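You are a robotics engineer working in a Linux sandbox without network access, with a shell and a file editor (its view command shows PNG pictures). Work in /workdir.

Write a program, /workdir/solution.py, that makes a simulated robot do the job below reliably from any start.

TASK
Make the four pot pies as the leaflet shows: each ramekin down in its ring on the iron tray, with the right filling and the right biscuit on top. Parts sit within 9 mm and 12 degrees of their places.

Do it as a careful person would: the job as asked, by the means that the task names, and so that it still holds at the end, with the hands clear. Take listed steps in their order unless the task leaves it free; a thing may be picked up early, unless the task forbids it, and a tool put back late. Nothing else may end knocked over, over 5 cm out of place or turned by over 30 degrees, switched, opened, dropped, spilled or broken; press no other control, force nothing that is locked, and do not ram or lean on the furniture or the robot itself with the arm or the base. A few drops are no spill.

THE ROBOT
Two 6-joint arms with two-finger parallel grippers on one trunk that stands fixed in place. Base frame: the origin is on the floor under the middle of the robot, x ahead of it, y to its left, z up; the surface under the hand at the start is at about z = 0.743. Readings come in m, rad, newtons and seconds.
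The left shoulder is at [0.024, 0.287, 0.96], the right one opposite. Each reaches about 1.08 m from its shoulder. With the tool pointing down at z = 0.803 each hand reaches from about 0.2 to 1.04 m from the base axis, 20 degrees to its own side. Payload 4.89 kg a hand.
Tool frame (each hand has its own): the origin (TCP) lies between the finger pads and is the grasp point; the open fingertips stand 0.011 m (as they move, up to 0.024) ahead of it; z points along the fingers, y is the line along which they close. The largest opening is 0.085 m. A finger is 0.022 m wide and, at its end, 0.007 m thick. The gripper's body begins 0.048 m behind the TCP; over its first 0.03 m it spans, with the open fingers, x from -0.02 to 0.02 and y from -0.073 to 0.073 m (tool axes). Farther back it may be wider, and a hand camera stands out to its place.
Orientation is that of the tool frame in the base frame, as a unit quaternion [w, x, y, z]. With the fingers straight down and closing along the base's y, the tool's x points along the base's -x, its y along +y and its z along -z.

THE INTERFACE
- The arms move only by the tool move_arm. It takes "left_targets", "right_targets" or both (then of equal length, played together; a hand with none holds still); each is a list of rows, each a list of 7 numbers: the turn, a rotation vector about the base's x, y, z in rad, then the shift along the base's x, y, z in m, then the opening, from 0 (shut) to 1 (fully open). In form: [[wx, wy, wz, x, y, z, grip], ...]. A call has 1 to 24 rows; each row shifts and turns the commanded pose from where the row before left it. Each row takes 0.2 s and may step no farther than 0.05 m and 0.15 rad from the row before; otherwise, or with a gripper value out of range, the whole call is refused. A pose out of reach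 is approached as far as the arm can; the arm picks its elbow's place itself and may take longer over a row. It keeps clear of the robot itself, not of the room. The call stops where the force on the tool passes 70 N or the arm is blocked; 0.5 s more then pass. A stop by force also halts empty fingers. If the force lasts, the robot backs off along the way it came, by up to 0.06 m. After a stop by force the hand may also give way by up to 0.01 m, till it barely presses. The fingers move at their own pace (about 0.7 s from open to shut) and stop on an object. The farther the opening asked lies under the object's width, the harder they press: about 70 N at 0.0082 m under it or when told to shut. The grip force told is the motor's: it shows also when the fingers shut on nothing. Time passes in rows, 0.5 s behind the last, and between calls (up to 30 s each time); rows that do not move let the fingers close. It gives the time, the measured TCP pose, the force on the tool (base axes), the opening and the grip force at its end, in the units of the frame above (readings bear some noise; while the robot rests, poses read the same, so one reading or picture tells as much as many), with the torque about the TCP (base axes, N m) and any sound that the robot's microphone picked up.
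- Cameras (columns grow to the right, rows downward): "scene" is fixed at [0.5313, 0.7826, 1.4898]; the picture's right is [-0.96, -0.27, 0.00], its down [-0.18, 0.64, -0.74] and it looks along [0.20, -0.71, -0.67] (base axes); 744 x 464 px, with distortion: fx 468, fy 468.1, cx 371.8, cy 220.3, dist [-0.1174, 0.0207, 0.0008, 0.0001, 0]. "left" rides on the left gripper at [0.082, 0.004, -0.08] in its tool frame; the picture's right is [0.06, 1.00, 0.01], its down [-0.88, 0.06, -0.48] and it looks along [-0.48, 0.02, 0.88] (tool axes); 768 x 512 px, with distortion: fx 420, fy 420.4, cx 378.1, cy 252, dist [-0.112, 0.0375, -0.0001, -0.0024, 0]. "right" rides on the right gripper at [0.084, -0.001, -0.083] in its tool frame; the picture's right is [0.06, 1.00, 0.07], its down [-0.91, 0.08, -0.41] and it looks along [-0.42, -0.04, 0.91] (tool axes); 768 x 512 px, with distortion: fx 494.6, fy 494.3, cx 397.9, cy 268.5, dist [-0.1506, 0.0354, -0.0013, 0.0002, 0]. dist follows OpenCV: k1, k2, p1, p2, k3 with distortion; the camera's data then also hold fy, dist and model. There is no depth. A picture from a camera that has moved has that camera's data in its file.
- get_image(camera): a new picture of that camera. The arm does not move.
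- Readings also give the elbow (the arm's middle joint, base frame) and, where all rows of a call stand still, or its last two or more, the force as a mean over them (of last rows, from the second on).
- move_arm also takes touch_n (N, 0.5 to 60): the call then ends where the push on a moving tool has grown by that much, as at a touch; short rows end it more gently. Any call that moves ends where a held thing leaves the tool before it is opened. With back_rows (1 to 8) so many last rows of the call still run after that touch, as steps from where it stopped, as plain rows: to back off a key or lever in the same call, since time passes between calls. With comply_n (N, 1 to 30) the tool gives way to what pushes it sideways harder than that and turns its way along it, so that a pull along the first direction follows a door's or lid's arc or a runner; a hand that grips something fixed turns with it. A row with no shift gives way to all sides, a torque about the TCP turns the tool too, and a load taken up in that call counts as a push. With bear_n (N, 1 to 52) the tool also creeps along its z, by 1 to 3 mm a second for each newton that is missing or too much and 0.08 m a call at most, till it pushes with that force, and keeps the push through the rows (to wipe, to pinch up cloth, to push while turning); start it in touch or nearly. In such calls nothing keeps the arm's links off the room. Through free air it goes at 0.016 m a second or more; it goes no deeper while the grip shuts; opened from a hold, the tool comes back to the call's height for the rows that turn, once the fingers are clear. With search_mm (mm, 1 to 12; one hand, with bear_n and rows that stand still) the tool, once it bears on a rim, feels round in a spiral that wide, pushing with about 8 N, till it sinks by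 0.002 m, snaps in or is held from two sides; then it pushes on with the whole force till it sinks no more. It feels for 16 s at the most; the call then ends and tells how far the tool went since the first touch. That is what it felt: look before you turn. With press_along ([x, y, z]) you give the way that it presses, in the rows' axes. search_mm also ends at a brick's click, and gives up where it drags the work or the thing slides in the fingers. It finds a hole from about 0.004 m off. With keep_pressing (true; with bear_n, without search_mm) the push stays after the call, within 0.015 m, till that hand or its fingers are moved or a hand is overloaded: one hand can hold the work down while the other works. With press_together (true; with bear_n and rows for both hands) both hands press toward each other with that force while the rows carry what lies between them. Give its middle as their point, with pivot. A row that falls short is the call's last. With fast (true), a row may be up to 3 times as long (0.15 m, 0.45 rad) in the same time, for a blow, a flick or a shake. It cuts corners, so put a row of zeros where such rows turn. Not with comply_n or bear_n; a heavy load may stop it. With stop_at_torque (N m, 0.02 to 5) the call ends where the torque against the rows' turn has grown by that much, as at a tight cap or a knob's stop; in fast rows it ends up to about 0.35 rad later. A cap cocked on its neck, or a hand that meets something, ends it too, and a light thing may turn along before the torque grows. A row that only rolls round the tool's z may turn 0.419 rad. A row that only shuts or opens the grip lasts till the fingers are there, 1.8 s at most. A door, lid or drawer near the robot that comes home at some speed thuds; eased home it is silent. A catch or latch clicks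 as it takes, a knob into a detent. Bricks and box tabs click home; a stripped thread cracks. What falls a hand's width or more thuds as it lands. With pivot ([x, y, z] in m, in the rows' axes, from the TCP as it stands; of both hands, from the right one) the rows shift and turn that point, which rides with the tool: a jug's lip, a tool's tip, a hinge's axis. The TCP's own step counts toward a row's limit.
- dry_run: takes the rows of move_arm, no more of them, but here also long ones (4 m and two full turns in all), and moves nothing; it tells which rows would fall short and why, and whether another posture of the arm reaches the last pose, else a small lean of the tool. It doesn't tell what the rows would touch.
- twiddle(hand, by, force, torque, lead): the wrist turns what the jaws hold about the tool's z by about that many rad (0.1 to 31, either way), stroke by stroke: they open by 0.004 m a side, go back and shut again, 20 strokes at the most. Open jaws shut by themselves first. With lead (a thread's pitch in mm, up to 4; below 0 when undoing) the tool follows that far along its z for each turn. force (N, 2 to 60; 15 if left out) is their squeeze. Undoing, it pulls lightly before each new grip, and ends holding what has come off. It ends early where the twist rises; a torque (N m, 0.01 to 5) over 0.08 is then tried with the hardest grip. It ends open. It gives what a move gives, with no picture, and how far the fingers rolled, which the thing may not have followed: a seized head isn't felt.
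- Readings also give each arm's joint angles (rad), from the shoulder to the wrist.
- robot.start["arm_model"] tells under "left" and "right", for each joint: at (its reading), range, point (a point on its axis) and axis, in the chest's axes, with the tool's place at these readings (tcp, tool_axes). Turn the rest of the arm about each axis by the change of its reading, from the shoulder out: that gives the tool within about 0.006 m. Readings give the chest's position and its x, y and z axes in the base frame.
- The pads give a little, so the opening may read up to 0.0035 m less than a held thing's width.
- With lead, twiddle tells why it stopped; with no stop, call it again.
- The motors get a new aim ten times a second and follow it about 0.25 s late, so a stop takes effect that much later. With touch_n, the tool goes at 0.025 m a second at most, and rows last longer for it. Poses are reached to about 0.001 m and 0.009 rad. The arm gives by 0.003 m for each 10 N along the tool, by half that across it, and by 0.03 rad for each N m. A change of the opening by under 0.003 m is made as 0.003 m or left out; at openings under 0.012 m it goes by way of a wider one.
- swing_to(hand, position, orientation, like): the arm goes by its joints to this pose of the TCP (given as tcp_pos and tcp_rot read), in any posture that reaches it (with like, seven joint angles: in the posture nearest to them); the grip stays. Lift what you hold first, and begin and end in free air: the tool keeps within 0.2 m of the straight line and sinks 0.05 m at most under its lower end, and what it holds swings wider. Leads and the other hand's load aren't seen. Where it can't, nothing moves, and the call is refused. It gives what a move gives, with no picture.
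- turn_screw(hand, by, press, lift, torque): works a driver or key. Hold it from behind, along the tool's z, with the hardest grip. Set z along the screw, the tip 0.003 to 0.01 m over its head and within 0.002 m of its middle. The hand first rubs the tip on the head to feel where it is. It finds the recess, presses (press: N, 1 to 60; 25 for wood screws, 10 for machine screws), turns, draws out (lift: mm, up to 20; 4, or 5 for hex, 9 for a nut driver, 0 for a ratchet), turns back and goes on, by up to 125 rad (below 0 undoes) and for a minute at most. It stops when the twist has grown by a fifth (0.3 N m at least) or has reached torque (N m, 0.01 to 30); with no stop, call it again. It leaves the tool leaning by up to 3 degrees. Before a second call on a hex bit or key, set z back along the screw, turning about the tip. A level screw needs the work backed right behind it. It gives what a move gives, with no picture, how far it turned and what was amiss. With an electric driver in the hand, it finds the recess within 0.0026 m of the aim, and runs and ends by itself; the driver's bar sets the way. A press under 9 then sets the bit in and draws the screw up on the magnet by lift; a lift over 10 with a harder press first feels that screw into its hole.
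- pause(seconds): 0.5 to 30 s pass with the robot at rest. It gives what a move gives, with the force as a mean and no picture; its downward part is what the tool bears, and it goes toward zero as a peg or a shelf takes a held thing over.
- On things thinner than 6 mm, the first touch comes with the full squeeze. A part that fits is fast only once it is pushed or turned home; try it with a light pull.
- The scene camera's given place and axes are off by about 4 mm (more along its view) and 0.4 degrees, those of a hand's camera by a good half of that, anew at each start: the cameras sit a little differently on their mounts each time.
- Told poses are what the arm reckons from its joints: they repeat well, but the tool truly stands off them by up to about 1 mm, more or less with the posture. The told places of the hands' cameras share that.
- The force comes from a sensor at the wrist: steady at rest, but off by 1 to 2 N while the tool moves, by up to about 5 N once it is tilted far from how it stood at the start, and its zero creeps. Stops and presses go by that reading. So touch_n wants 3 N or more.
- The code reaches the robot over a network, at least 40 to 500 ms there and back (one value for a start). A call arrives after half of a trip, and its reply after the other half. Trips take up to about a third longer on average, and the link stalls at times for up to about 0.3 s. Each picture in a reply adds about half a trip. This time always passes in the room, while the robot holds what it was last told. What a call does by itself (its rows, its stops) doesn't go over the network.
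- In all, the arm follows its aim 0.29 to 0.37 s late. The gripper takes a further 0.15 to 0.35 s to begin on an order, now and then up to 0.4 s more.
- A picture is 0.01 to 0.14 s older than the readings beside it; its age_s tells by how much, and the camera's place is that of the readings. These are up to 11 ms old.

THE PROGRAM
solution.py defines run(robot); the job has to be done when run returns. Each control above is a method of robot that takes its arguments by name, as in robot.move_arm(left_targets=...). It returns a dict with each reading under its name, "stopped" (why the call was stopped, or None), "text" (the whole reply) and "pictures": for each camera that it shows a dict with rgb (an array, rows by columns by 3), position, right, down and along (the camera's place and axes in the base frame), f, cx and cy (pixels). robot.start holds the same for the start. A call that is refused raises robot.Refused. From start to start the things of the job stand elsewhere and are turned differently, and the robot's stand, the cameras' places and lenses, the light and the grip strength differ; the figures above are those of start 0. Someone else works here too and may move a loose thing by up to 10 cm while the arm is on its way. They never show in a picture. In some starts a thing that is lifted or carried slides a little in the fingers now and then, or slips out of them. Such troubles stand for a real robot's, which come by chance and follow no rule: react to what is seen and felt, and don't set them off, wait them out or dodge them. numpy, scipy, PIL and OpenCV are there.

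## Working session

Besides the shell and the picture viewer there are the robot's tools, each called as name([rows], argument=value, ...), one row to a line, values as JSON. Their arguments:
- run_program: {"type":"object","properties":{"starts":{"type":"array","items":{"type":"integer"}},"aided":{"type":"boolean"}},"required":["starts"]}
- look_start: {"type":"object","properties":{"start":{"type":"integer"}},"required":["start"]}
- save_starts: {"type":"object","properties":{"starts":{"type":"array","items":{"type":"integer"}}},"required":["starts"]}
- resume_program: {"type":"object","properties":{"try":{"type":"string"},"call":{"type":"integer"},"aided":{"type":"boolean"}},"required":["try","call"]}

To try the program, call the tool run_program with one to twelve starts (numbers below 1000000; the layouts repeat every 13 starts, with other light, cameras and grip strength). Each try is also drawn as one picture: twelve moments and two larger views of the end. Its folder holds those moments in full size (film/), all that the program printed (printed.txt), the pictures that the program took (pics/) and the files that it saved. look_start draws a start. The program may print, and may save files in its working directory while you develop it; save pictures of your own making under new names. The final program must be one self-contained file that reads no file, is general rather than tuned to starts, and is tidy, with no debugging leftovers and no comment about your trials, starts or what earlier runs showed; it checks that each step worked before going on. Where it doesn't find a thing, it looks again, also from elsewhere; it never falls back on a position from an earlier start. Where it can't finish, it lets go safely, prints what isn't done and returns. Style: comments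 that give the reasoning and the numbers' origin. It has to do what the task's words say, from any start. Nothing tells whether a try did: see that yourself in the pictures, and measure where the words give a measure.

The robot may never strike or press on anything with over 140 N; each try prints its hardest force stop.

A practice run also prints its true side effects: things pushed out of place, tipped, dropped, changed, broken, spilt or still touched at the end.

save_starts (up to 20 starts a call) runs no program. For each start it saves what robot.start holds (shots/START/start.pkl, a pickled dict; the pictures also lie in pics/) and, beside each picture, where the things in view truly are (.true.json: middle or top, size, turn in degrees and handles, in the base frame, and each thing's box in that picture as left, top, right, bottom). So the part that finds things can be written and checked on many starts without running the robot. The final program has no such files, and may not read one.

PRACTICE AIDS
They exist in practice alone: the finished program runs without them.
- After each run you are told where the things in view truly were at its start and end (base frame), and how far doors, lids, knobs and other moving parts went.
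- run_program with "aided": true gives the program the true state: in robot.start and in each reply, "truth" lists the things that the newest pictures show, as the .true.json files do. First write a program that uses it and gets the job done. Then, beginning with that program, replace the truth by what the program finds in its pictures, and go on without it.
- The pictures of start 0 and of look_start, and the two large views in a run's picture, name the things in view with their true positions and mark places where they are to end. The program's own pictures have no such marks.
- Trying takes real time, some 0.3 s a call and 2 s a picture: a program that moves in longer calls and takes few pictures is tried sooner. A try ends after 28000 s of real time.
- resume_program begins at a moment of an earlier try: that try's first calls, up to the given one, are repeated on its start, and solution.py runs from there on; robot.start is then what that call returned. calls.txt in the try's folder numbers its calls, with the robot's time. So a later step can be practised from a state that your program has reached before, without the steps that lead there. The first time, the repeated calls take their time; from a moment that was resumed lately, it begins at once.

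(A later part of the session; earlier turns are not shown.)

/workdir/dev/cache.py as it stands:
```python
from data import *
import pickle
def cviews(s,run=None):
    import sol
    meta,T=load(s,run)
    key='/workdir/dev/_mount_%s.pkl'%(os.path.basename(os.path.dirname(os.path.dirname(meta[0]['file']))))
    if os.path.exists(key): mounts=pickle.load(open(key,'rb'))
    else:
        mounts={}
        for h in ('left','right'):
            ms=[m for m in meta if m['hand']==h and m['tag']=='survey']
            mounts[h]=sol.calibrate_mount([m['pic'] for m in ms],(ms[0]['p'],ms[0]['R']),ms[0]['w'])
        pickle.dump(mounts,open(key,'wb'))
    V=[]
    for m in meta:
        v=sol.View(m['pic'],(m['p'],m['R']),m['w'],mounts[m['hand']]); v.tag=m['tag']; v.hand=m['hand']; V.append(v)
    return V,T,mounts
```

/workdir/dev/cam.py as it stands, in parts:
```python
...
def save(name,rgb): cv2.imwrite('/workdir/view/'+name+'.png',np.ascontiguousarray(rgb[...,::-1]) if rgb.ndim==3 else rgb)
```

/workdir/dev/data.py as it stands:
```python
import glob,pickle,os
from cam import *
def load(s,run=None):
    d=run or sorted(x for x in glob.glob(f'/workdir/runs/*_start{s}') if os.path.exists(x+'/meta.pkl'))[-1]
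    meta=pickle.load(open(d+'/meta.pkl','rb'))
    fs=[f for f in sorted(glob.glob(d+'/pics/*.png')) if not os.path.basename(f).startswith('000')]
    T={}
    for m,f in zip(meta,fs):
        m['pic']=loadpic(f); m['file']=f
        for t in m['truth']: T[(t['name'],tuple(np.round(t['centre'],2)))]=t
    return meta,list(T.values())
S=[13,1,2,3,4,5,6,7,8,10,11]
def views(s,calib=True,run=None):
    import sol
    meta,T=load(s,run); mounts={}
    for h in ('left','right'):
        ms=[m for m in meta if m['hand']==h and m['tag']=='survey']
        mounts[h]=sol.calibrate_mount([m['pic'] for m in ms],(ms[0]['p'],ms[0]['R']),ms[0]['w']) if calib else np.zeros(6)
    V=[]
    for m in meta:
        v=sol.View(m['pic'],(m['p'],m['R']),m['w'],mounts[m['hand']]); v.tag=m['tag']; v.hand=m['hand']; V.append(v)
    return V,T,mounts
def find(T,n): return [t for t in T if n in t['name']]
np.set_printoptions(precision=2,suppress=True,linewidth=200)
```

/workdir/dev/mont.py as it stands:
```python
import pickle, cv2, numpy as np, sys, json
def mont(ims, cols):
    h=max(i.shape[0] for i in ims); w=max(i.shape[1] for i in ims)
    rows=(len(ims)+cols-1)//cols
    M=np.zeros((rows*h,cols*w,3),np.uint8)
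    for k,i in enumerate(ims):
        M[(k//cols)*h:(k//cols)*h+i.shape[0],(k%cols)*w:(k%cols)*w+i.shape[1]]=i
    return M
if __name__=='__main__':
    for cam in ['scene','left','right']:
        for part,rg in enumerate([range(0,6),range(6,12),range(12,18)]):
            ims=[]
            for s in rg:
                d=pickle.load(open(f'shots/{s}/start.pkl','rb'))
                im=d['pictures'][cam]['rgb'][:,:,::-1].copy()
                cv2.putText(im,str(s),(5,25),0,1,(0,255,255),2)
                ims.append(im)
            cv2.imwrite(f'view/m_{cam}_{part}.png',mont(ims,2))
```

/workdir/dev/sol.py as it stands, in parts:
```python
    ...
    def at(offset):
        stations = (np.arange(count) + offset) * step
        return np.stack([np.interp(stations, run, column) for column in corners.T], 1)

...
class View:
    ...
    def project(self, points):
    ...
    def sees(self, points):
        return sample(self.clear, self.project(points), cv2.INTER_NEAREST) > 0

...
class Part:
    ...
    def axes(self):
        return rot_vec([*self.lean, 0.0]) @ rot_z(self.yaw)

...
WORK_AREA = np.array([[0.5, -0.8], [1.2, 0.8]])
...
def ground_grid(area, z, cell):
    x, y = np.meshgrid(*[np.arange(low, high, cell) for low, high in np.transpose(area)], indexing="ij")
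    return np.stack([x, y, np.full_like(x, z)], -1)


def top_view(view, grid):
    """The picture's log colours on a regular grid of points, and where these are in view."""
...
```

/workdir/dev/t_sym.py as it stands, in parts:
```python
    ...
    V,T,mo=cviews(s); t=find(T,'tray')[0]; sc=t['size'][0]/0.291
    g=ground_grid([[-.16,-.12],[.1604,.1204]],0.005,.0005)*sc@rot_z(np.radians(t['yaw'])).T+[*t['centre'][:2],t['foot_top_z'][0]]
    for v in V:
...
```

run_program(starts=[14,15,16,17,18,19,20,21,22,23,24,25], aided=true)

```text
start 14: the program ran to its end; ended at 91 s after 68 calls; force stops 0; side effects: none; picture: runs/007_start14/film.png
truly, at the start (base frame, m): iron pie tray middle [0.753, 0.082, 0.75], turned -177.0 degrees; white ramekin middle [0.619, 0.273, 0.759], turned -110.0 degrees; white ramekin middle [0.726, 0.409, 0.759], turned 36.0 degrees; red ramekin middle [0.828, 0.453, 0.759], turned -174.0 degrees; blue ramekin middle [0.923, 0.351, 0.759], turned 164.0 degrees; gravy filling middle [0.678, -0.153, 0.76], turned 3.0 degrees; gravy filling middle [0.827, -0.279, 0.76], turned -139.0 degrees; vegetable filling middle [0.905, -0.223, 0.76], turned -51.0 degrees; vegetable filling middle [0.748, -0.096, 0.76], turned -48.0 degrees; round biscuit middle [0.799, -0.202, 0.756], turned -85.0 degrees; round biscuit middle [0.839, -0.109, 0.756], turned 2.0 degrees; heart biscuit middle [0.712, -0.251, 0.756], turned 103.0 degrees; star biscuit middle [0.793, -0.468, 0.747], turned -109.0 degrees; coarse salt jar middle [0.634, -0.372, 0.793], turned 99.0 degrees; pastry board middle [0.8, -0.218, 0.742], turned -68.0 degrees
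truly, at the end (base frame, m): iron pie tray middle [0.753, 0.082, 0.75], turned -177.0 degrees; white ramekin middle [0.619, 0.273, 0.759], turned -110.0 degrees; white ramekin middle [0.726, 0.409, 0.759], turned 36.0 degrees; red ramekin middle [0.828, 0.453, 0.759], turned -174.0 degrees; blue ramekin middle [0.923, 0.351, 0.759], turned 164.0 degrees; gravy filling middle [0.678, -0.153, 0.76], turned 3.0 degrees; gravy filling middle [0.827, -0.279, 0.76], turned -139.0 degrees; vegetable filling middle [0.905, -0.223, 0.76], turned -51.0 degrees; vegetable filling middle [0.748, -0.096, 0.76], turned -48.0 degrees; round biscuit middle [0.799, -0.202, 0.756], turned -85.0 degrees; round biscuit middle [0.839, -0.109, 0.756], turned 2.0 degrees; heart biscuit middle [0.712, -0.251, 0.756], turned 103.0 degrees; star biscuit middle [0.793, -0.468, 0.747], turned -109.0 degrees; pot pie leaflet middle [1.044, 0.08, 0.862], turned -87.0 degrees; pastry board middle [0.8, -0.218, 0.742], turned -68.0 degrees
[('coarse salt jar', [0.634, -0.372], [0.048, 0.048, 0.109]), ('hot sauce bottle', [0.984, 0.504], [0.067, 0.067, 0.191])]

start 15: the program ran to its end; ended at 88 s after 68 calls; force stops 0; side effects: none; picture: runs/007_start15/film.png
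truly, at the start (base frame, m): iron pie tray middle [0.83, -0.036, 0.744], turned -176.0 degrees; white ramekin middle [0.696, 0.276, 0.753], turned -127.0 degrees; white ramekin middle [0.764, 0.169, 0.753], turned 39.0 degrees; red ramekin middle [1.054, 0.161, 0.753], turned -121.0 degrees; blue ramekin middle [0.971, 0.29, 0.753], turned 35.0 degrees; gravy filling middle [0.771, -0.427, 0.754], turned -85.0 degrees; vegetable filling middle [0.758, -0.506, 0.754], turned -179.0 degrees; vegetable filling middle [0.882, -0.375, 0.754], turned 33.0 degrees; gravy filling middle [0.668, -0.333, 0.754], turned -161.0 degrees; round biscuit middle [0.749, -0.34, 0.749], turned 18.0 degrees; round biscuit middle [0.681, -0.426, 0.749], turned -166.0 degrees; heart biscuit middle [0.852, -0.295, 0.749], turned -163.0 degrees; star biscuit middle [0.636, -0.557, 0.748], turned -122.0 degrees; pastry board middle [0.764, -0.411, 0.736], turned -81.0 degrees
truly, at the end (base frame, m): iron pie tray middle [0.83, -0.036, 0.744], turned -176.0 degrees; white ramekin middle [0.696, 0.276, 0.753], turned -127.0 degrees; white ramekin middle [0.764, 0.169, 0.753], turned 39.0 degrees; red ramekin middle [1.054, 0.161, 0.753], turned -121.0 degrees; blue ramekin middle [0.971, 0.29, 0.753], turned 35.0 degrees; gravy filling middle [0.771, -0.427, 0.754], turned -85.0 degrees; vegetable filling middle [0.758, -0.506, 0.754], turned -179.0 degrees; vegetable filling middle [0.882, -0.375, 0.754], turned 33.0 degrees; gravy filling middle [0.668, -0.333, 0.754], turned -161.0 degrees; round biscuit middle [0.749, -0.34, 0.749], turned 18.0 degrees; round biscuit middle [0.681, -0.426, 0.749], turned -166.0 degrees; heart biscuit middle [0.852, -0.295, 0.749], turned -163.0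 degrees; star biscuit middle [0.636, -0.557, 0.748], turned -122.0 degrees; pot pie leaflet middle [1.115, -0.23, 0.87], turned -94.0 degrees; pastry board middle [0.764, -0.411, 0.736], turned -81.0 degrees
[('dish soap', [1.001, 0.45], [0.078, 0.05, 0.225])]

start 16: the program ran to its end; ended at 111 s after 68 calls; force stops 0; side effects: none; picture: runs/007_start16/film.png
truly, at the start (base frame, m): iron pie tray middle [0.828, 0.102, 0.748], turned -82.0 degrees; white ramekin middle [0.673, 0.303, 0.757], turned -3.0 degrees; white ramekin middle [0.874, 0.334, 0.757], turned 15.0 degrees; red ramekin middle [0.883, 0.468, 0.757], turned 177.0 degrees; blue ramekin middle [0.656, 0.438, 0.757], turned 142.0 degrees; vegetable filling middle [0.73, -0.132, 0.757], turned -19.0 degrees; vegetable filling middle [0.808, -0.243, 0.757], turned 172.0 degrees; gravy filling middle [1.019, -0.2, 0.75], turned 50.0 degrees; gravy filling middle [0.93, -0.147, 0.757], turned -142.0 degrees; round biscuit middle [0.836, -0.131, 0.753], turned -143.0 degrees; round biscuit middle [0.83, -0.319, 0.753], turned 33.0 degrees; heart biscuit middle [0.734, -0.199, 0.753], turned 4.0 degrees; star biscuit middle [0.852, -0.427, 0.746], turned -85.0 degrees; square onion jar middle [0.656, -0.047, 0.789], turned -110.0 degrees; pastry board middle [0.813, -0.232, 0.74], turned -101.0 degrees
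truly, at the end (base frame, m): iron pie tray middle [0.828, 0.102, 0.748], turned -82.0 degrees; white ramekin middle [0.673, 0.303, 0.757], turned -3.0 degrees; white ramekin middle [0.874, 0.334, 0.757], turned 15.0 degrees; red ramekin middle [0.883, 0.468, 0.757], turned 177.0 degrees; blue ramekin middle [0.656, 0.438, 0.757], turned 142.0 degrees; vegetable filling middle [0.73, -0.132, 0.757], turned -19.0 degrees; gravy filling middle [1.019, -0.2, 0.75], turned 50.0 degrees; gravy filling middle [0.93, -0.147, 0.757], turned -142.0 degrees; round biscuit middle [0.836, -0.131, 0.753], turned -143.0 degrees; round biscuit middle [0.83, -0.319, 0.753], turned 33.0 degrees; heart biscuit middle [0.734, -0.199, 0.753], turned 4.0 degrees; star biscuit middle [0.852, -0.427, 0.746], turned -85.0 degrees; pot pie leaflet middle [1.122, 0.16, 0.872], turned -94.0 degrees; square onion jar middle [0.656, -0.047, 0.789], turned -110.0 degrees
[('square onion jar', [0.656, -0.047], [0.043, 0.043, 0.106]), ('hot sauce bottle', [0.918, 0.64], [0.067, 0.067, 0.191]), ('soup can', [1.105, -0.36], [0.078, 0.078, 0.148])]

start 17: the program ran to its end; ended at 89 s after 68 calls; force stops 0; side effects: none; picture: runs/007_start17/film.png
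truly, at the start (base frame, m): iron pie tray middle [0.722, 0.093, 0.754], turned 93.0 degrees; white ramekin middle [0.641, 0.327, 0.763], turned -66.0 degrees; white ramekin middle [0.777, 0.322, 0.763], turned -160.0 degrees; red ramekin middle [0.942, 0.447, 0.763], turned -101.0 degrees; blue ramekin middle [0.779, 0.501, 0.763], turned 30.0 degrees; gravy filling middle [0.786, -0.173, 0.764], turned 14.0 degrees; gravy filling middle [0.946, -0.281, 0.764], turned 101.0 degrees; vegetable filling middle [0.82, -0.329, 0.764], turned -66.0 degrees; vegetable filling middle [0.683, -0.199, 0.764], turned -84.0 degrees; round biscuit middle [0.8, -0.263, 0.759], turned 60.0 degrees; round biscuit middle [0.863, -0.146, 0.759], turned 29.0 degrees; heart biscuit middle [0.702, -0.286, 0.759], turned -116.0 degrees; star biscuit middle [0.741, -0.458, 0.752], turned -7.0 degrees; pastry board middle [0.814, -0.248, 0.746], turned -77.0 degrees
truly, at the end (base frame, m): iron pie tray middle [0.722, 0.093, 0.754], turned 93.0 degrees; white ramekin middle [0.641, 0.327, 0.763], turned -66.0 degrees; white ramekin middle [0.777, 0.322, 0.763], turned -160.0 degrees; red ramekin middle [0.942, 0.447, 0.763], turned -101.0 degrees; blue ramekin middle [0.779, 0.501, 0.763], turned 30.0 degrees; gravy filling middle [0.786, -0.173, 0.764], turned 14.0 degrees; gravy filling middle [0.946, -0.281, 0.764], turned 101.0 degrees; vegetable filling middle [0.82, -0.329, 0.764], turned -66.0 degrees; vegetable filling middle [0.683, -0.199, 0.764], turned -84.0 degrees; round biscuit middle [0.8, -0.263, 0.759], turned 60.0 degrees; round biscuit middle [0.863, -0.146, 0.759], turned 29.0 degrees; heart biscuit middle [0.702, -0.286, 0.759], turned -116.0 degrees; star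 biscuit middle [0.741, -0.458, 0.752], turned -7.0 degrees; pot pie leaflet middle [1.032, 0.143, 0.869], turned -89.0 degrees; pastry board middle [0.814, -0.248, 0.746], turned -77.0 degrees
[('tumbler', [0.869, 0.629], [0.08, 0.078, 0.092]), ('soup can', [0.973, -0.469], [0.078, 0.078, 0.148]), ('square onion jar', [1.101, -0.278], [0.043, 0.043, 0.106])]

start 18: the program ran to its end; ended at 95 s after 68 calls; force stops 0; side effects: none; picture: runs/007_start18/film.png
truly, at the start (base frame, m): iron pie tray middle [0.768, 0.071, 0.744], turned -176.0 degrees; white ramekin middle [0.65, 0.286, 0.753], turned -41.0 degrees; white ramekin middle [0.761, 0.444, 0.753], turned -82.0 degrees; red ramekin middle [0.854, 0.291, 0.753], turned 94.0 degrees; blue ramekin middle [0.899, 0.505, 0.753], turned -90.0 degrees; gravy filling middle [0.751, -0.302, 0.754], turned -10.0 degrees; gravy filling middle [0.881, -0.315, 0.754], turned -68.0 degrees; vegetable filling middle [0.695, -0.215, 0.754], turned -155.0 degrees; vegetable filling middle [0.969, -0.282, 0.754], turned -76.0 degrees; round biscuit middle [0.791, -0.157, 0.75], turned -63.0 degrees; round biscuit middle [0.882, -0.158, 0.75], turned -44.0 degrees; heart biscuit middle [0.825, -0.222, 0.75], turned 28.0 degrees; star biscuit middle [0.672, -0.288, 0.742], turned -93.0 degrees; pastry board middle [0.836, -0.247, 0.737], turned -67.0 degrees; dish soap middle [0.754, 0.64, 0.846], turned -31.0 degrees
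truly, at the end (base frame, m): iron pie tray middle [0.768, 0.071, 0.744], turned -176.0 degrees; white ramekin middle [0.65, 0.286, 0.753], turned -41.0 degrees; white ramekin middle [0.761, 0.444, 0.753], turned -82.0 degrees; red ramekin middle [0.854, 0.291, 0.753], turned 94.0 degrees; blue ramekin middle [0.899, 0.505, 0.753], turned -90.0 degrees; gravy filling middle [0.751, -0.302, 0.754], turned -10.0 degrees; gravy filling middle [0.881, -0.315, 0.754], turned -68.0 degrees; vegetable filling middle [0.695, -0.215, 0.754], turned -155.0 degrees; vegetable filling middle [0.969, -0.282, 0.754], turned -76.0 degrees; round biscuit middle [0.791, -0.157, 0.75], turned -63.0 degrees; round biscuit middle [0.882, -0.158, 0.75], turned -44.0 degrees; heart biscuit middle [0.825, -0.222, 0.75], turned 28.0 degrees; star biscuit middle [0.672, -0.288, 0.742], turned -93.0 degrees; pot pie leaflet middle [1.13, 0.171, 0.876], turned -77.0 degrees; pastry board middle [0.836, -0.247, 0.737], turned -67.0 degrees
[('dish soap', [0.754, 0.64], [0.078, 0.05, 0.225]), ('soup can', [1.067, -0.429], [0.078, 0.078, 0.148])]

start 19: the program ran to its end; ended at 86 s after 68 calls; force stops 0; side effects: none; picture: runs/007_start19/film.png
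truly, at the start (base frame, m): iron pie tray middle [0.73, 0.147, 0.76], turned -151.0 degrees; white ramekin middle [0.78, 0.555, 0.77], turned -71.0 degrees; white ramekin middle [0.666, 0.408, 0.77], turned -71.0 degrees; red ramekin middle [0.625, 0.522, 0.77], turned -2.0 degrees; blue ramekin middle [0.89, 0.417, 0.77], turned -42.0 degrees; gravy filling middle [0.877, -0.161, 0.771], turned -102.0 degrees; vegetable filling middle [0.791, -0.305, 0.771], turned -88.0 degrees; vegetable filling middle [0.78, -0.091, 0.771], turned 103.0 degrees; gravy filling middle [0.662, -0.129, 0.771], turned -15.0 degrees; round biscuit middle [0.789, -0.177, 0.766], turned 44.0 degrees; round biscuit middle [0.869, -0.073, 0.766], turned -159.0 degrees; heart biscuit middle [0.668, -0.208, 0.766], turned 149.0 degrees; star biscuit middle [0.713, -0.408, 0.758], turned 32.0 degrees; pastry board middle [0.795, -0.199, 0.752], turned -76.0 degrees
truly, at the end (base frame, m): iron pie tray middle [0.73, 0.147, 0.76], turned -151.0 degrees; white ramekin middle [0.78, 0.555, 0.77], turned -71.0 degrees; white ramekin middle [0.666, 0.408, 0.77], turned -71.0 degrees; red ramekin middle [0.625, 0.522, 0.77], turned -2.0 degrees; blue ramekin middle [0.89, 0.417, 0.77], turned -42.0 degrees; gravy filling middle [0.877, -0.161, 0.771], turned -102.0 degrees; vegetable filling middle [0.791, -0.305, 0.771], turned -88.0 degrees; vegetable filling middle [0.78, -0.091, 0.771], turned 103.0 degrees; gravy filling middle [0.662, -0.129, 0.771], turned -15.0 degrees; round biscuit middle [0.789, -0.177, 0.766], turned 44.0 degrees; round biscuit middle [0.869, -0.073, 0.766], turned -159.0 degrees; heart biscuit middle [0.668, -0.208, 0.766], turned 149.0 degrees; star biscuit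 middle [0.713, -0.408, 0.758], turned 32.0 degrees; pot pie leaflet middle [1.083, 0.15, 0.88], turned -80.0 degrees; tumbler middle [1.042, -0.178, 0.794], turned -56.0 degrees; pastry board middle [0.795, -0.199, 0.752], turned -76.0 degrees
[('tumbler', [1.042, -0.178], [0.08, 0.078, 0.092])]

start 20: the program ran to its end; ended at 89 s after 68 calls; force stops 0; side effects: none; picture: runs/007_start20/film.png
truly, at the start (base frame, m): iron pie tray middle [0.843, 0.068, 0.752], turned -83.0 degrees; white ramekin middle [0.724, 0.298, 0.763], turned 79.0 degrees; white ramekin middle [0.801, 0.458, 0.763], turned 168.0 degrees; red ramekin middle [0.678, 0.451, 0.763], turned 27.0 degrees; blue ramekin middle [0.868, 0.331, 0.763], turned 55.0 degrees; vegetable filling middle [0.864, -0.158, 0.762], turned 126.0 degrees; gravy filling middle [0.772, -0.17, 0.762], turned 145.0 degrees; gravy filling middle [0.809, -0.347, 0.762], turned -32.0 degrees; vegetable filling middle [0.714, -0.334, 0.762], turned -29.0 degrees; round biscuit middle [0.939, -0.306, 0.757], turned 77.0 degrees; round biscuit middle [0.73, -0.231, 0.757], turned -48.0 degrees; heart biscuit middle [0.945, -0.17, 0.757], turned -109.0 degrees; star biscuit middle [0.838, -0.265, 0.757], turned -140.0 degrees; pastry board middle [0.85, -0.253, 0.743], turned -102.0 degrees; syrup bottle middle [0.985, 0.489, 0.868], turned 147.0 degrees
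truly, at the end (base frame, m): iron pie tray middle [0.843, 0.068, 0.752], turned -83.0 degrees; white ramekin middle [0.801, 0.458, 0.763], turned 168.0 degrees; red ramekin middle [0.678, 0.451, 0.763], turned 27.0 degrees; blue ramekin middle [0.868, 0.331, 0.763], turned 55.0 degrees; vegetable filling middle [0.864, -0.158, 0.762], turned 126.0 degrees; gravy filling middle [0.772, -0.17, 0.762], turned 145.0 degrees; gravy filling middle [0.809, -0.347, 0.762], turned -32.0 degrees; vegetable filling middle [0.714, -0.334, 0.762], turned -29.0 degrees; round biscuit middle [0.939, -0.306, 0.757], turned 77.0 degrees; round biscuit middle [0.73, -0.231, 0.757], turned -48.0 degrees; heart biscuit middle [0.945, -0.17, 0.757], turned -109.0 degrees; star biscuit middle [0.838, -0.265, 0.757], turned -140.0 degrees; pot pie leaflet middle [1.181, 0.163, 0.883], turned -94.0 degrees
[('syrup bottle', [0.985, 0.489], [0.066, 0.066, 0.256]), ('hot sauce bottle', [1.094, -0.432], [0.067, 0.067, 0.191])]

start 21: the program ran to its end; ended at 89 s after 68 calls; force stops 0; side effects: none; picture: runs/007_start21/film.png
truly, at the start (base frame, m): iron pie tray middle [0.813, 0.013, 0.744], turned -165.0 degrees; white ramekin middle [0.681, 0.255, 0.753], turned -80.0 degrees; white ramekin middle [0.828, 0.362, 0.753], turned 142.0 degrees; red ramekin middle [0.671, 0.388, 0.753], turned 26.0 degrees; blue ramekin middle [0.833, 0.216, 0.753], turned -34.0 degrees; vegetable filling middle [0.681, -0.209, 0.754], turned -86.0 degrees; vegetable filling middle [0.796, -0.173, 0.754], turned -145.0 degrees; gravy filling middle [0.809, -0.298, 0.754], turned 14.0 degrees; gravy filling middle [0.93, -0.283, 0.754], turned -78.0 degrees; round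 biscuit middle [0.774, -0.364, 0.75], turned -30.0 degrees; round biscuit middle [0.874, -0.172, 0.75], turned 66.0 degrees; heart biscuit middle [0.712, -0.294, 0.75], turned 149.0 degrees; star biscuit middle [0.822, -0.474, 0.742], turned 169.0 degrees; pastry board middle [0.813, -0.277, 0.737], turned -85.0 degrees
truly, at the end (base frame, m): iron pie tray middle [0.813, 0.013, 0.744], turned -165.0 degrees; white ramekin middle [0.681, 0.255, 0.753], turned -80.0 degrees; white ramekin middle [0.828, 0.362, 0.753], turned 142.0 degrees; red ramekin middle [0.671, 0.388, 0.753], turned 26.0 degrees; blue ramekin middle [0.833, 0.216, 0.753], turned -34.0 degrees; vegetable filling middle [0.681, -0.209, 0.754], turned -86.0 degrees; vegetable filling middle [0.796, -0.173, 0.754], turned -145.0 degrees; gravy filling middle [0.809, -0.298, 0.754], turned 14.0 degrees; gravy filling middle [0.93, -0.283, 0.754], turned -78.0 degrees; round biscuit middle [0.774, -0.364, 0.75], turned -30.0 degrees; round biscuit middle [0.874, -0.172, 0.75], turned 66.0 degrees; heart biscuit middle [0.712, -0.294, 0.75], turned 149.0 degrees; star biscuit middle [0.822, -0.474, 0.742], turned 169.0 degrees; pot pie leaflet middle [1.142, -0.034, 0.871], turned -74.0 degrees; pastry board middle [0.813, -0.277, 0.737], turned -85.0 degrees; square onion jar middle [1.051, -0.511, 0.786], turned 178.0 degrees
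[('square onion jar', [1.051, -0.511], [0.043, 0.043, 0.106])]

start 22: the program ran to its end; ended at 84 s after 64 calls; force stops 0; side effects: none; picture: runs/007_start22/film.png
truly, at the start (base frame, m): iron pie tray middle [0.865, -0.062, 0.752], turned -109.0 degrees; white ramekin middle [0.986, 0.153, 0.761], turned -137.0 degrees; white ramekin middle [1.023, 0.29, 0.761], turned -33.0 degrees; red ramekin middle [0.881, 0.371, 0.761], turned 79.0 degrees; blue ramekin middle [0.986, -0.416, 0.769], turned 18.0 degrees; vegetable filling middle [0.89, -0.332, 0.763], turned 67.0 degrees; vegetable filling middle [0.957, -0.314, 0.763], turned -148.0 degrees; gravy filling middle [0.815, 0.275, 0.755], turned -34.0 degrees; gravy filling middle [0.853, -0.402, 0.763], turned -173.0 degrees; round biscuit middle [0.786, -0.302, 0.758], turned -144.0 degrees; round biscuit middle [0.834, -0.467, 0.758], turned -18.0 degrees; heart biscuit middle [0.79, -0.382, 0.758], turned -11.0 degrees; star biscuit middle [0.66, -0.383, 0.75], turned -4.0 degrees; pastry board middle [0.867, -0.393, 0.745], turned -104.0 degrees
truly, at the end (base frame, m): iron pie tray middle [0.865, -0.062, 0.752], turned -109.0 degrees; white ramekin middle [0.986, 0.153, 0.761], turned -137.0 degrees; white ramekin middle [1.023, 0.29, 0.761], turned -33.0 degrees; red ramekin middle [0.881, 0.371, 0.761], turned 79.0 degrees; blue ramekin middle [0.986, -0.416, 0.769], turned 18.0 degrees; vegetable filling middle [0.89, -0.332, 0.763], turned 67.0 degrees; vegetable filling middle [0.957, -0.314, 0.763], turned -148.0 degrees; gravy filling middle [0.815, 0.275, 0.755], turned -34.0 degrees; gravy filling middle [0.853, -0.402, 0.763], turned -173.0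 degrees; round biscuit middle [0.786, -0.302, 0.758], turned -144.0 degrees; round biscuit middle [0.834, -0.467, 0.758], turned -18.0 degrees; heart biscuit middle [0.79, -0.382, 0.758], turned -11.0 degrees; star biscuit middle [0.66, -0.383, 0.75], turned -4.0 degrees
[]

start 23: the program ran to its end; ended at 92 s after 68 calls; force stops 0; side effects: none; picture: runs/007_start23/film.png
truly, at the start (base frame, m): iron pie tray middle [0.827, 0.103, 0.743], turned -68.0 degrees; white ramekin middle [0.709, 0.393, 0.753], turned -127.0 degrees; white ramekin middle [0.873, 0.385, 0.753], turned -164.0 degrees; red ramekin middle [0.643, 0.54, 0.753], turned -44.0 degrees; blue ramekin middle [0.784, 0.529, 0.753], turned 3.0 degrees; gravy filling middle [0.866, -0.113, 0.753], turned 132.0 degrees; gravy filling middle [0.981, -0.238, 0.753], turned -101.0 degrees; vegetable filling middle [0.761, -0.13, 0.753], turned 7.0 degrees; vegetable filling middle [0.836, -0.341, 0.753], turned -175.0 degrees; round biscuit middle [0.852, -0.207, 0.748], turned 4.0 degrees; round biscuit middle [0.952, -0.148, 0.748], turned -95.0 degrees; heart biscuit middle [0.704, -0.253, 0.74], turned 44.0 degrees; star biscuit middle [0.811, -0.426, 0.74], turned -130.0 degrees; syrup bottle middle [0.963, 0.517, 0.858], turned -4.0 degrees
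truly, at the end (base frame, m): iron pie tray middle [0.827, 0.103, 0.743], turned -68.0 degrees; white ramekin middle [0.709, 0.393, 0.753], turned -127.0 degrees; white ramekin middle [0.873, 0.385, 0.753], turned -164.0 degrees; red ramekin middle [0.643, 0.54, 0.753], turned -44.0 degrees; blue ramekin middle [0.784, 0.529, 0.753], turned 3.0 degrees; gravy filling middle [0.866, -0.113, 0.753], turned 132.0 degrees; gravy filling middle [0.981, -0.238, 0.753], turned -101.0 degrees; vegetable filling middle [0.761, -0.13, 0.753], turned 7.0 degrees; vegetable filling middle [0.836, -0.341, 0.753], turned -175.0 degrees; round biscuit middle [0.852, -0.207, 0.748], turned 4.0 degrees; round biscuit middle [0.952, -0.148, 0.748], turned -95.0 degrees; heart biscuit middle [0.704, -0.253, 0.74], turned 44.0 degrees; star biscuit middle [0.811, -0.426, 0.74], turned -130.0 degrees; pot pie leaflet middle [1.157, 0.222, 0.862], turned -74.0 degrees
[('syrup bottle', [0.963, 0.517], [0.066, 0.066, 0.256])]

start 24: the program ran to its end; ended at 88 s after 68 calls; force stops 0; side effects: none; picture: runs/007_start24/film.png
truly, at the start (base frame, m): iron pie tray middle [0.812, 0.107, 0.744], turned 3.0 degrees; white ramekin middle [0.664, 0.328, 0.753], turned 86.0 degrees; white ramekin middle [0.909, 0.38, 0.753], turned -163.0 degrees; red ramekin middle [0.784, 0.412, 0.753], turned 24.0 degrees; blue ramekin middle [0.705, 0.513, 0.753], turned 0.0 degrees; gravy filling middle [0.805, -0.064, 0.754], turned -141.0 degrees; gravy filling middle [1.02, -0.311, 0.746], turned -163.0 degrees; vegetable filling middle [0.719, -0.107, 0.754], turned -32.0 degrees; vegetable filling middle [0.818, -0.278, 0.754], turned 65.0 degrees; round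 biscuit middle [0.815, -0.18, 0.749], turned -101.0 degrees; round biscuit middle [0.965, -0.098, 0.742], turned 122.0 degrees; heart biscuit middle [0.729, -0.192, 0.749], turned -79.0 degrees; star biscuit middle [0.796, -0.412, 0.742], turned -151.0 degrees; hot sauce bottle middle [0.897, 0.623, 0.828], turned -88.0 degrees
truly, at the end (base frame, m): iron pie tray middle [0.812, 0.107, 0.744], turned 3.0 degrees; white ramekin middle [0.664, 0.328, 0.753], turned 86.0 degrees; white ramekin middle [0.909, 0.38, 0.753], turned -163.0 degrees; red ramekin middle [0.784, 0.412, 0.753], turned 24.0 degrees; blue ramekin middle [0.705, 0.513, 0.753], turned 0.0 degrees; gravy filling middle [0.805, -0.064, 0.754], turned -141.0 degrees; gravy filling middle [1.02, -0.311, 0.746], turned -163.0 degrees; vegetable filling middle [0.719, -0.107, 0.754], turned -32.0 degrees; vegetable filling middle [0.818, -0.278, 0.754], turned 65.0 degrees; round biscuit middle [0.815, -0.18, 0.749], turned -101.0 degrees; round biscuit middle [0.965, -0.098, 0.742], turned 122.0 degrees; heart biscuit middle [0.729, -0.192, 0.749], turned -79.0 degrees; star biscuit middle [0.796, -0.412, 0.742], turned -151.0 degrees; pot pie leaflet middle [1.135, 0.066, 0.864], turned -89.0 degrees; pastry board middle [0.815, -0.18, 0.736], turned -82.0 degrees
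[('hot sauce bottle', [0.897, 0.623], [0.067, 0.067, 0.191])]

start 25: the program ran to its end; ended at 106 s after 68 calls; force stops 0; side effects: none; picture: runs/007_start25/film.png
truly, at the start (base frame, m): iron pie tray middle [0.842, -0.13, 0.75], turned 179.0 degrees; white ramekin middle [0.687, 0.374, 0.761], turned 50.0 degrees; white ramekin middle [0.973, 0.193, 0.761], turned -63.0 degrees; red ramekin middle [0.872, -0.445, 0.769], turned 48.0 degrees; blue ramekin middle [0.677, 0.113, 0.761], turned -9.0 degrees; vegetable filling middle [0.684, -0.51, 0.761], turned -91.0 degrees; vegetable filling middle [0.676, -0.421, 0.761], turned 128.0 degrees; gravy filling middle [0.821, 0.231, 0.753], turned 56.0 degrees; gravy filling middle [0.78, -0.503, 0.761], turned 148.0 degrees; round biscuit middle [0.757, -0.415, 0.756], turned 17.0 degrees; round biscuit middle [0.678, -0.347, 0.756], turned -75.0 degrees; heart biscuit middle [0.88, -0.294, 0.756], turned 25.0 degrees; star biscuit middle [0.749, -0.297, 0.756], turned 25.0 degrees; pastry board middle [0.768, -0.409, 0.742], turned -88.0 degrees; hot sauce bottle middle [0.757, -0.644, 0.834], turned -102.0 degrees
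truly, at the end (base frame, m): iron pie tray middle [0.842, -0.13, 0.75], turned 179.0 degrees; white ramekin middle [0.687, 0.374, 0.761], turned 50.0 degrees; white ramekin middle [0.973, 0.193, 0.761], turned -63.0 degrees; red ramekin middle [0.872, -0.445, 0.769], turned 48.0 degrees; blue ramekin middle [0.677, 0.113, 0.761], turned -9.0 degrees; vegetable filling middle [0.684, -0.51, 0.761], turned -91.0 degrees; vegetable filling middle [0.676, -0.421, 0.761], turned 128.0 degrees; gravy filling middle [0.821, 0.231, 0.753], turned 56.0 degrees; gravy filling middle [0.78, -0.503, 0.761], turned 148.0 degrees; round biscuit middle [0.757, -0.415, 0.756], turned 17.0 degrees; round biscuit middle [0.678, -0.347, 0.756], turned -75.0 degrees; heart biscuit middle [0.88, -0.294, 0.756], turned 25.0 degrees; star biscuit middle [0.749, -0.297, 0.756], turned 25.0 degrees; pot pie leaflet middle [1.15, -0.086, 0.88], turned -90.0 degrees; pastry board middle [0.768, -0.409, 0.742], turned -88.0 degrees
[('hot sauce bottle', [0.757, -0.644], [0.067, 0.067, 0.191])]
```

```bash
cd /workdir
cd dev && cat > t_show.py <<'EOF'
from cache import *
from mont import mont
import sys
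V,T,mo=cviews(int(sys.argv[1])); print({k:(v*1000).round(1) for k,v in mo.items()})
for v in V[:14]: print(v.position.round(3).tolist(),v.axes[2].round(2).tolist())
ims=[cv2.resize(v.rgb,None,fx=.4,fy=.4,interpolation=cv2.INTER_AREA) for v in V[:28:2]+V[28:]]
save('a',mont(ims,4))
EOF
python t_show.py 20; python -c "
from cache import *
for s in range(14,26): print(s,{k:(None if v is None else (v*1000).round(1)) for k,v in cviews(s)[2].items()})"
```

```text
{'left': array([ 1.7,  0.7,  0.5, -4.6,  3.2,  4. ]), 'right': array([-1.5, -1.9, -0.7,  0.2, -2.2, -0.5])}
[0.612, 0.054, 1.267] [0.19, 0.06, -0.98]
[0.621, 0.151, 1.266] [0.19, 0.06, -0.98]
[0.621, 0.251, 1.266] [0.19, 0.06, -0.98]
[0.621, 0.352, 1.266] [0.19, 0.06, -0.98]
[0.621, 0.451, 1.266] [0.19, 0.06, -0.98]
[0.621, 0.551, 1.266] [0.19, 0.06, -0.98]
[0.621, 0.652, 1.266] [0.19, 0.05, -0.98]
[0.908, 0.672, 1.267] [0.07, -0.03, -1.0]
[0.91, 0.568, 1.267] [0.06, -0.03, -1.0]
[0.914, 0.465, 1.267] [0.05, -0.04, -1.0]
[0.914, 0.36, 1.267] [0.05, -0.04, -1.0]
[0.916, 0.258, 1.266] [0.04, -0.05, -1.0]
[0.916, 0.151, 1.267] [0.04, -0.05, -1.0]
[0.913, 0.05, 1.267] [0.03, -0.06, -1.0]
14 {'left': array([-2.2,  0.2,  0.2, -0.8, -0.2, -1. ]), 'right': array([ 2.3, -0.2, -0.9,  2.6, -0.3, -3. ])}
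15 {'left': array([ 2.4, -2.9,  3.6,  1. ,  0.4, -0.5]), 'right': array([ 1.1,  0.1,  1.8,  4.2,  0.6, -6.6])}
16 {'left': array([ 0.4,  1.1,  0.1, -0. ,  0.8,  0.9]), 'right': array([ 0.3,  0.4,  0.1, -0.7,  0.4, -0.2])}
17 {'left': array([ 2.4,  1.3, -0.7,  0.2,  0.6,  0.3]), 'right': array([ 0.2, -0.3,  3.2,  1.4,  0.4, -3.3])}
18 {'left': array([ 0.9, -0.2,  0.9, -0.1,  1.2, -0. ]), 'right': array([-1.3,  1.7,  4. ,  0.1,  1.2,  2.3])}
19 {'left': array([-1.4,  1.5,  5.3, -1.6,  0.9, -1.5]), 'right': array([-1.7,  1. ,  1.1,  0.7,  0.2, -5.3])}
20 {'left': array([ 1.7,  0.7,  0.5, -4.6,  3.2,  4. ]), 'right': array([-1.5, -1.9, -0.7,  0.2, -2.2, -0.5])}
21 {'left': array([ 0.6, -1.5, -3.3, -1. , -0.8, -0.9]), 'right': array([-2.4, -1. ,  2.3,  1.2,  0. , -2.8])}
22 {'left': array([ 1.6,  0.8,  1.5, -2.5,  0.6,  2.6]), 'right': array([ 2.2,  0.2, -2.2, -1.2,  0. ,  1.6])}
23 {'left': array([ 0.9, -2.1, -2.3, -1.4, -0. , -1.6]), 'right': array([ 1.2,  0.3,  1.7, -0.4,  1.1,  2.9])}
24 {'left': array([-0.5,  1.7,  1.3, -0.3, -0.2,  0.2]), 'right': array([ 0.5, -1.2, -3.7, -1. ,  0.7, -0.8])}
25 {'left': array([-2.9,  1.2,  2. , -1.3, -0.9, -1.3]), 'right': array([-1. , -1.1,  1.5,  0.3, -0.1,  3. ])}
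```

View /workdir/view/a.png

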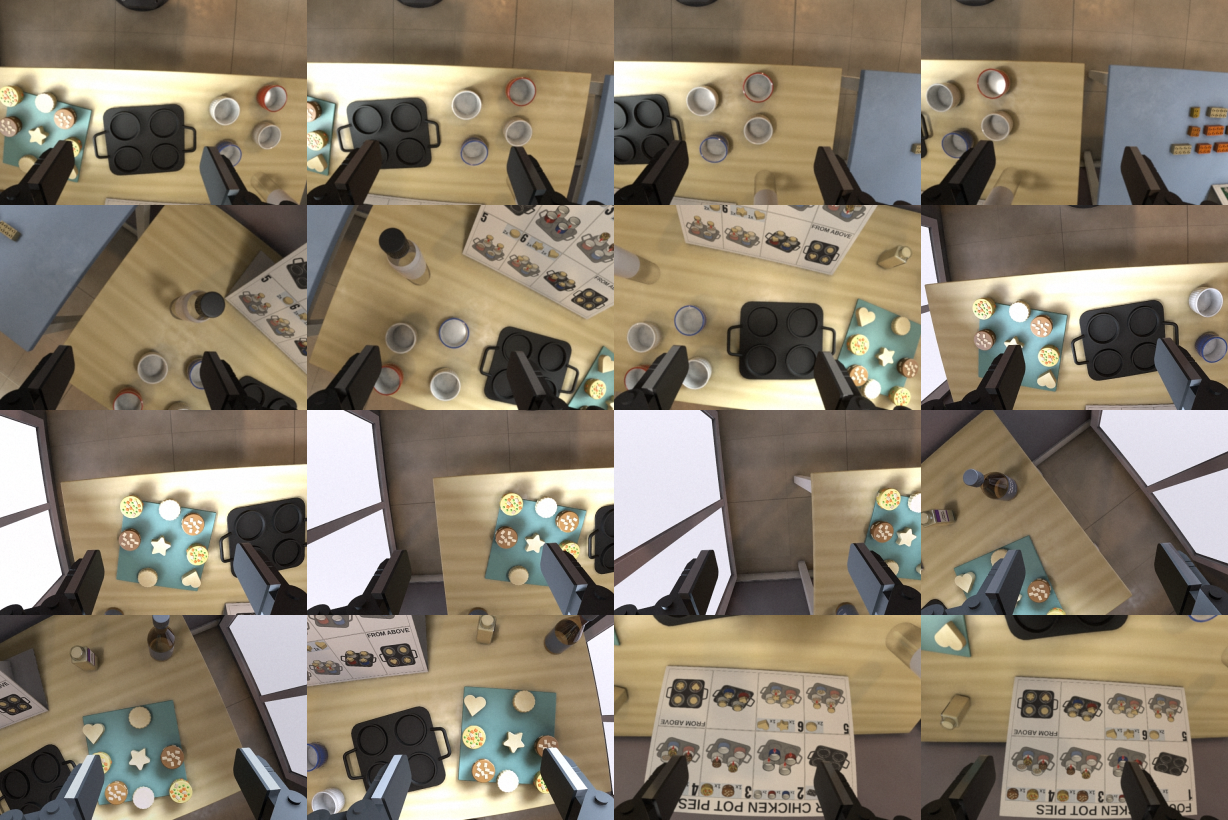

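```bash
cd /workdir/dev && cat > t_sweep.py <<'EOF'
from cache import *
from sol import *
from mont import mont
import sys,time
def sweep(views,z0,cell=0.002,sig=3.5):
    best=None
    for v in views: v.grey=v.log.mean(2)
    zs=z0+np.r_[np.arange(0,0.1,0.004),np.arange(0.1,0.3,0.003)]
    sc=[]
    for z in zs:
        grid=ground_grid(WORK_AREA,z,cell)
        tot=np.zeros(grid.shape[:2],np.float32); sq=tot.copy(); n=tot.copy()
        for v in views:
            lg=v.log; v.log=v.grey; im,seen=top_view(v,grid); v.log=lg
            g=cv2.Sobel(im,-1,1,0); seen=cv2.erode(seen,None).astype(np.float32)
            g*=seen
            g/=np.sqrt(cv2.blur(g*g,(7,7))+0.15**2)
            tot+=g; sq+=g*g; n+=seen
        s=(tot*tot-sq)/np.maximum(n*(n-1),10)
        sc.append(cv2.GaussianBlur(s,(0,0),sig))
    return zs,np.array(sc)
ims=[]
for s in map(int,sys.argv[1:]):
    V,T,mo=cviews(s); z0=find(T,'tray')[0]['foot_top_z'][0]; t0=time.time()
    zs,sc=sweep([v for v in V if v.tag=='survey'],z0); print(time.time()-t0)
    np.savez('/tmp/sw%d.npz'%s,zs=zs,sc=sc.astype(np.float16))
    h=zs[sc.argmax(0)]-z0; m=sc.max(0)
    im=cv2.applyColorMap((h/0.3*255).astype(np.uint8),cv2.COLORMAP_JET)[...,::-1]*(m>0.2)[...,None]
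    im=np.ascontiguousarray(im).astype(np.uint8)
    for t in T:
        if t['size'][2]>.06:
            c=((np.array(t['centre'][:2])-WORK_AREA[0])/0.002).astype(int); cv2.putText(im,str(int(t['size'][2]*1000)),(c[1]+20,c[0]),0,.4,(255,255,255))
    ims+=[im,np.repeat(np.clip(m*400,0,255).astype(np.uint8)[...,None],3,2)]
save('a',mont(ims,2))
EOF
python t_sweep.py 20 17 16
```

```text
7.080438137054443
6.209444046020508
6.895299196243286
```

View /workdir/view/a.png

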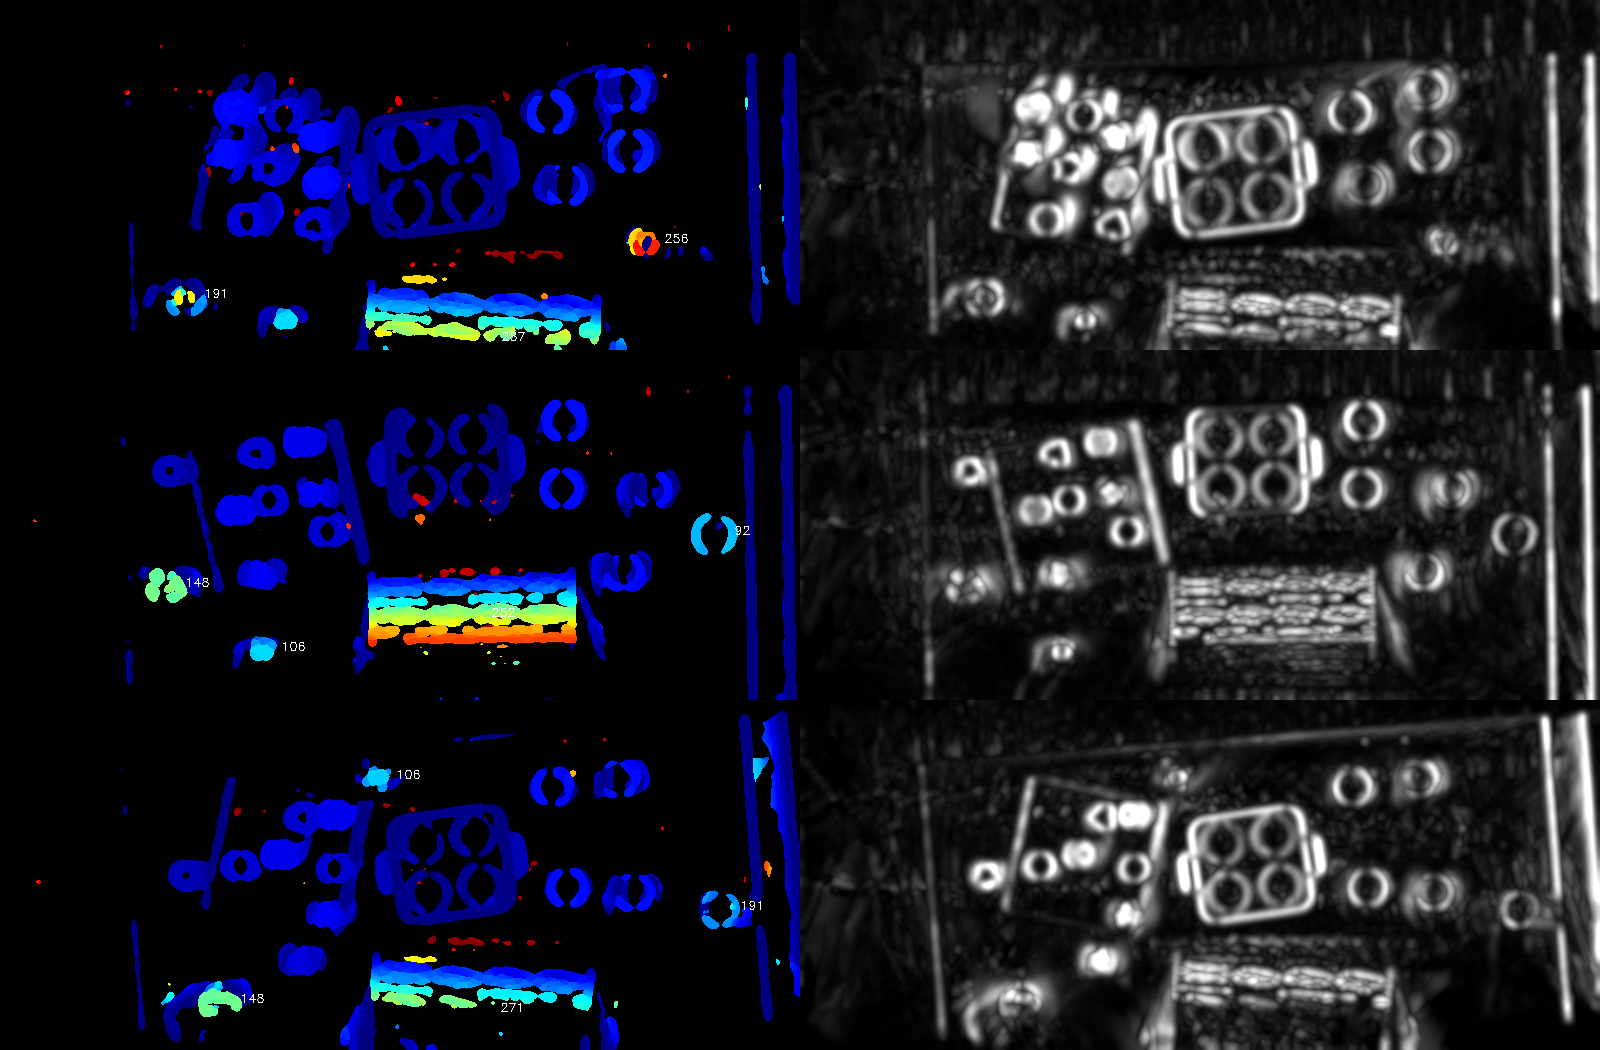

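```bash
cd /workdir/dev && cat > t_sweep.py <<'EOF'
from cache import *
from sol import *
from mont import mont
import sys,time
def sweep(views,z0,cell=0.002,sig=3.0):
    for v in views: v.grey=v.log.mean(2)
    out=[]
    for z in z0+np.arange(0,0.28,0.0035):
        grid=ground_grid(WORK_AREA+[[-.05,-.1],[.1,.1]],z,cell)
        tot=np.zeros((2,)+grid.shape[:2],np.float32); sq=tot[0].copy(); n=sq.copy()
        for v in views:
            lg=v.log; v.log=v.grey; im,seen=top_view(v,grid); v.log=lg
            seen=cv2.erode(seen,None)
            x,y,w,h=cv2.boundingRect(seen); box=np.s_[...,y:y+h,x:x+w]
            if not w: continue
            im=im[box]; seen=seen[box]
            g=np.array([cv2.Sobel(im,-1,1,0),cv2.Sobel(im,-1,0,1)])*seen
            g*=np.abs(g[0])/(np.hypot(*g)+1e-6)
            g/=np.sqrt(cv2.blur((g*g).sum(0),(7,7))+0.12**2)
            tot[box]+=g; sq[box]+=(g*g).sum(0); n[box]+=seen
        s=cv2.GaussianBlur(((tot*tot).sum(0)-sq)/np.maximum(n*(n-1),8),(0,0),sig)[::3,::3]
        k=s>.12
        out.append(np.c_[grid[::3,::3][k],s[k],n[::3,::3][k]])
    return np.concatenate(out)
for s in map(int,sys.argv[1:]):
    V,T,mo=cviews(s); z0=find(T,'tray')[0]['foot_top_z'][0]; t0=time.time()
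    o=sweep([v for v in V if v.tag=='survey'],z0); print(s,len(o),time.time()-t0)
    np.save('/tmp/sw%d.npy'%s,o)
EOF
(python t_sweep.py 14 15 16 17 18 19 & python t_sweep.py 20 21 22 23 24 25; wait)
cat > t_sweep2.py <<'EOF'
from cache import *
from sol import *
from mont import mont
import sys
ims=[]; thr=float(sys.argv[1]); share=float(sys.argv[2])
for s in range(14,26):
    V,T,mo=cviews(s); z0=find(T,'tray')[0]['foot_top_z'][0]
    o=np.load('/tmp/sw%d.npy'%s); P=o[:,:3]; sc=o[:,3]
    wins=np.zeros(len(P)); seen=np.zeros(len(P))
    for v in V:
        if v.tag!='survey': continue
        ok=np.concatenate([v.sees(c) for c in np.array_split(P,10)]); px=(v.project(P[ok])/8).astype(int); best=np.zeros((100,70)); np.maximum.at(best,tuple(px.T),sc[ok])
        wins[ok]+=sc[ok]>=.8*best[tuple(px.T)]; seen+=ok
    k=(wins>=np.maximum(2,share*seen))&(sc>thr)
    im=np.zeros((200,450,3),np.uint8)
    for p in sorted(P[k].tolist(),key=lambda p:p[2]):
        c=cv2.applyColorMap(np.uint8([[(p[2]-z0)/.3*255]]),cv2.COLORMAP_JET)[0,0,::-1]
        cv2.circle(im,(int((p[1]+.9)/.004),int((p[0]-.45)/.004)),1,c.tolist(),-1)
    for t in T:
        if t['size'][2]>.06 and 'leaf' not in t['name']:
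            near=k&(np.hypot(*(P[:,:2]-t['centre'][:2]).T)<.04); h=P[near,2].max()-z0 if near.any() else 0
            top=near&(P[:,2]>z0+h-.02)
            print(s,t['name'],t['size'][2],round(h,3),top.sum(),sc[top].max().round(2) if top.any() else 0)
            cv2.circle(im,(int((t['centre'][1]+.9)/.004),int((t['centre'][0]-.45)/.004)),13,(255,255,255))
    cv2.putText(im,str(s),(3,15),0,.5,(255,255,255)); im[-1]=90; im[:,-1]=90; ims.append(im)
save('a',mont(ims,3))
EOF
python t_sweep2.py .17 .5
```

```text
14 59212 10.961890459060669
15 67580 11.885981559753418
16 70442 10.703047513961792
17 59227 10.34755539894104
18 66590 12.692328453063965
19 75976 10.417068004608154
20 90949 10.475577592849731
21 54179 11.905333757400513
22 55474 10.61402702331543
23 60178 11.39289927482605
24 60999 12.015750885009766
25 67798 11.189687728881836
14 coarse salt jar 0.109 0.116 98 0.7
14 hot sauce bottle 0.191 0.192 46 0.46
15 dish soap 0.225 0.228 34 0.56
16 square onion jar 0.106 0.102 86 0.67
16 hot sauce bottle 0.191 0.147 4 0.18
16 soup can 0.148 0.154 154 0.64
17 tumbler 0.092 0.2 1 0.17
17 soup can 0.148 0.241 2 0.18
17 square onion jar 0.106 0.105 69 0.76
18 dish soap 0.225 0.228 45 0.52
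18 soup can 0.148 0.182 1 0.18
19 tumbler 0.092 0.102 60 0.73
20 syrup bottle 0.256 0.262 98 0.58
20 hot sauce bottle 0.191 0.192 69 0.53
21 square onion jar 0.106 0.102 40 0.69
23 syrup bottle 0.256 0.259 103 0.47
24 hot sauce bottle 0.191 0.269 1 0.18
25 hot sauce bottle 0.191 0.192 24 0.35
```

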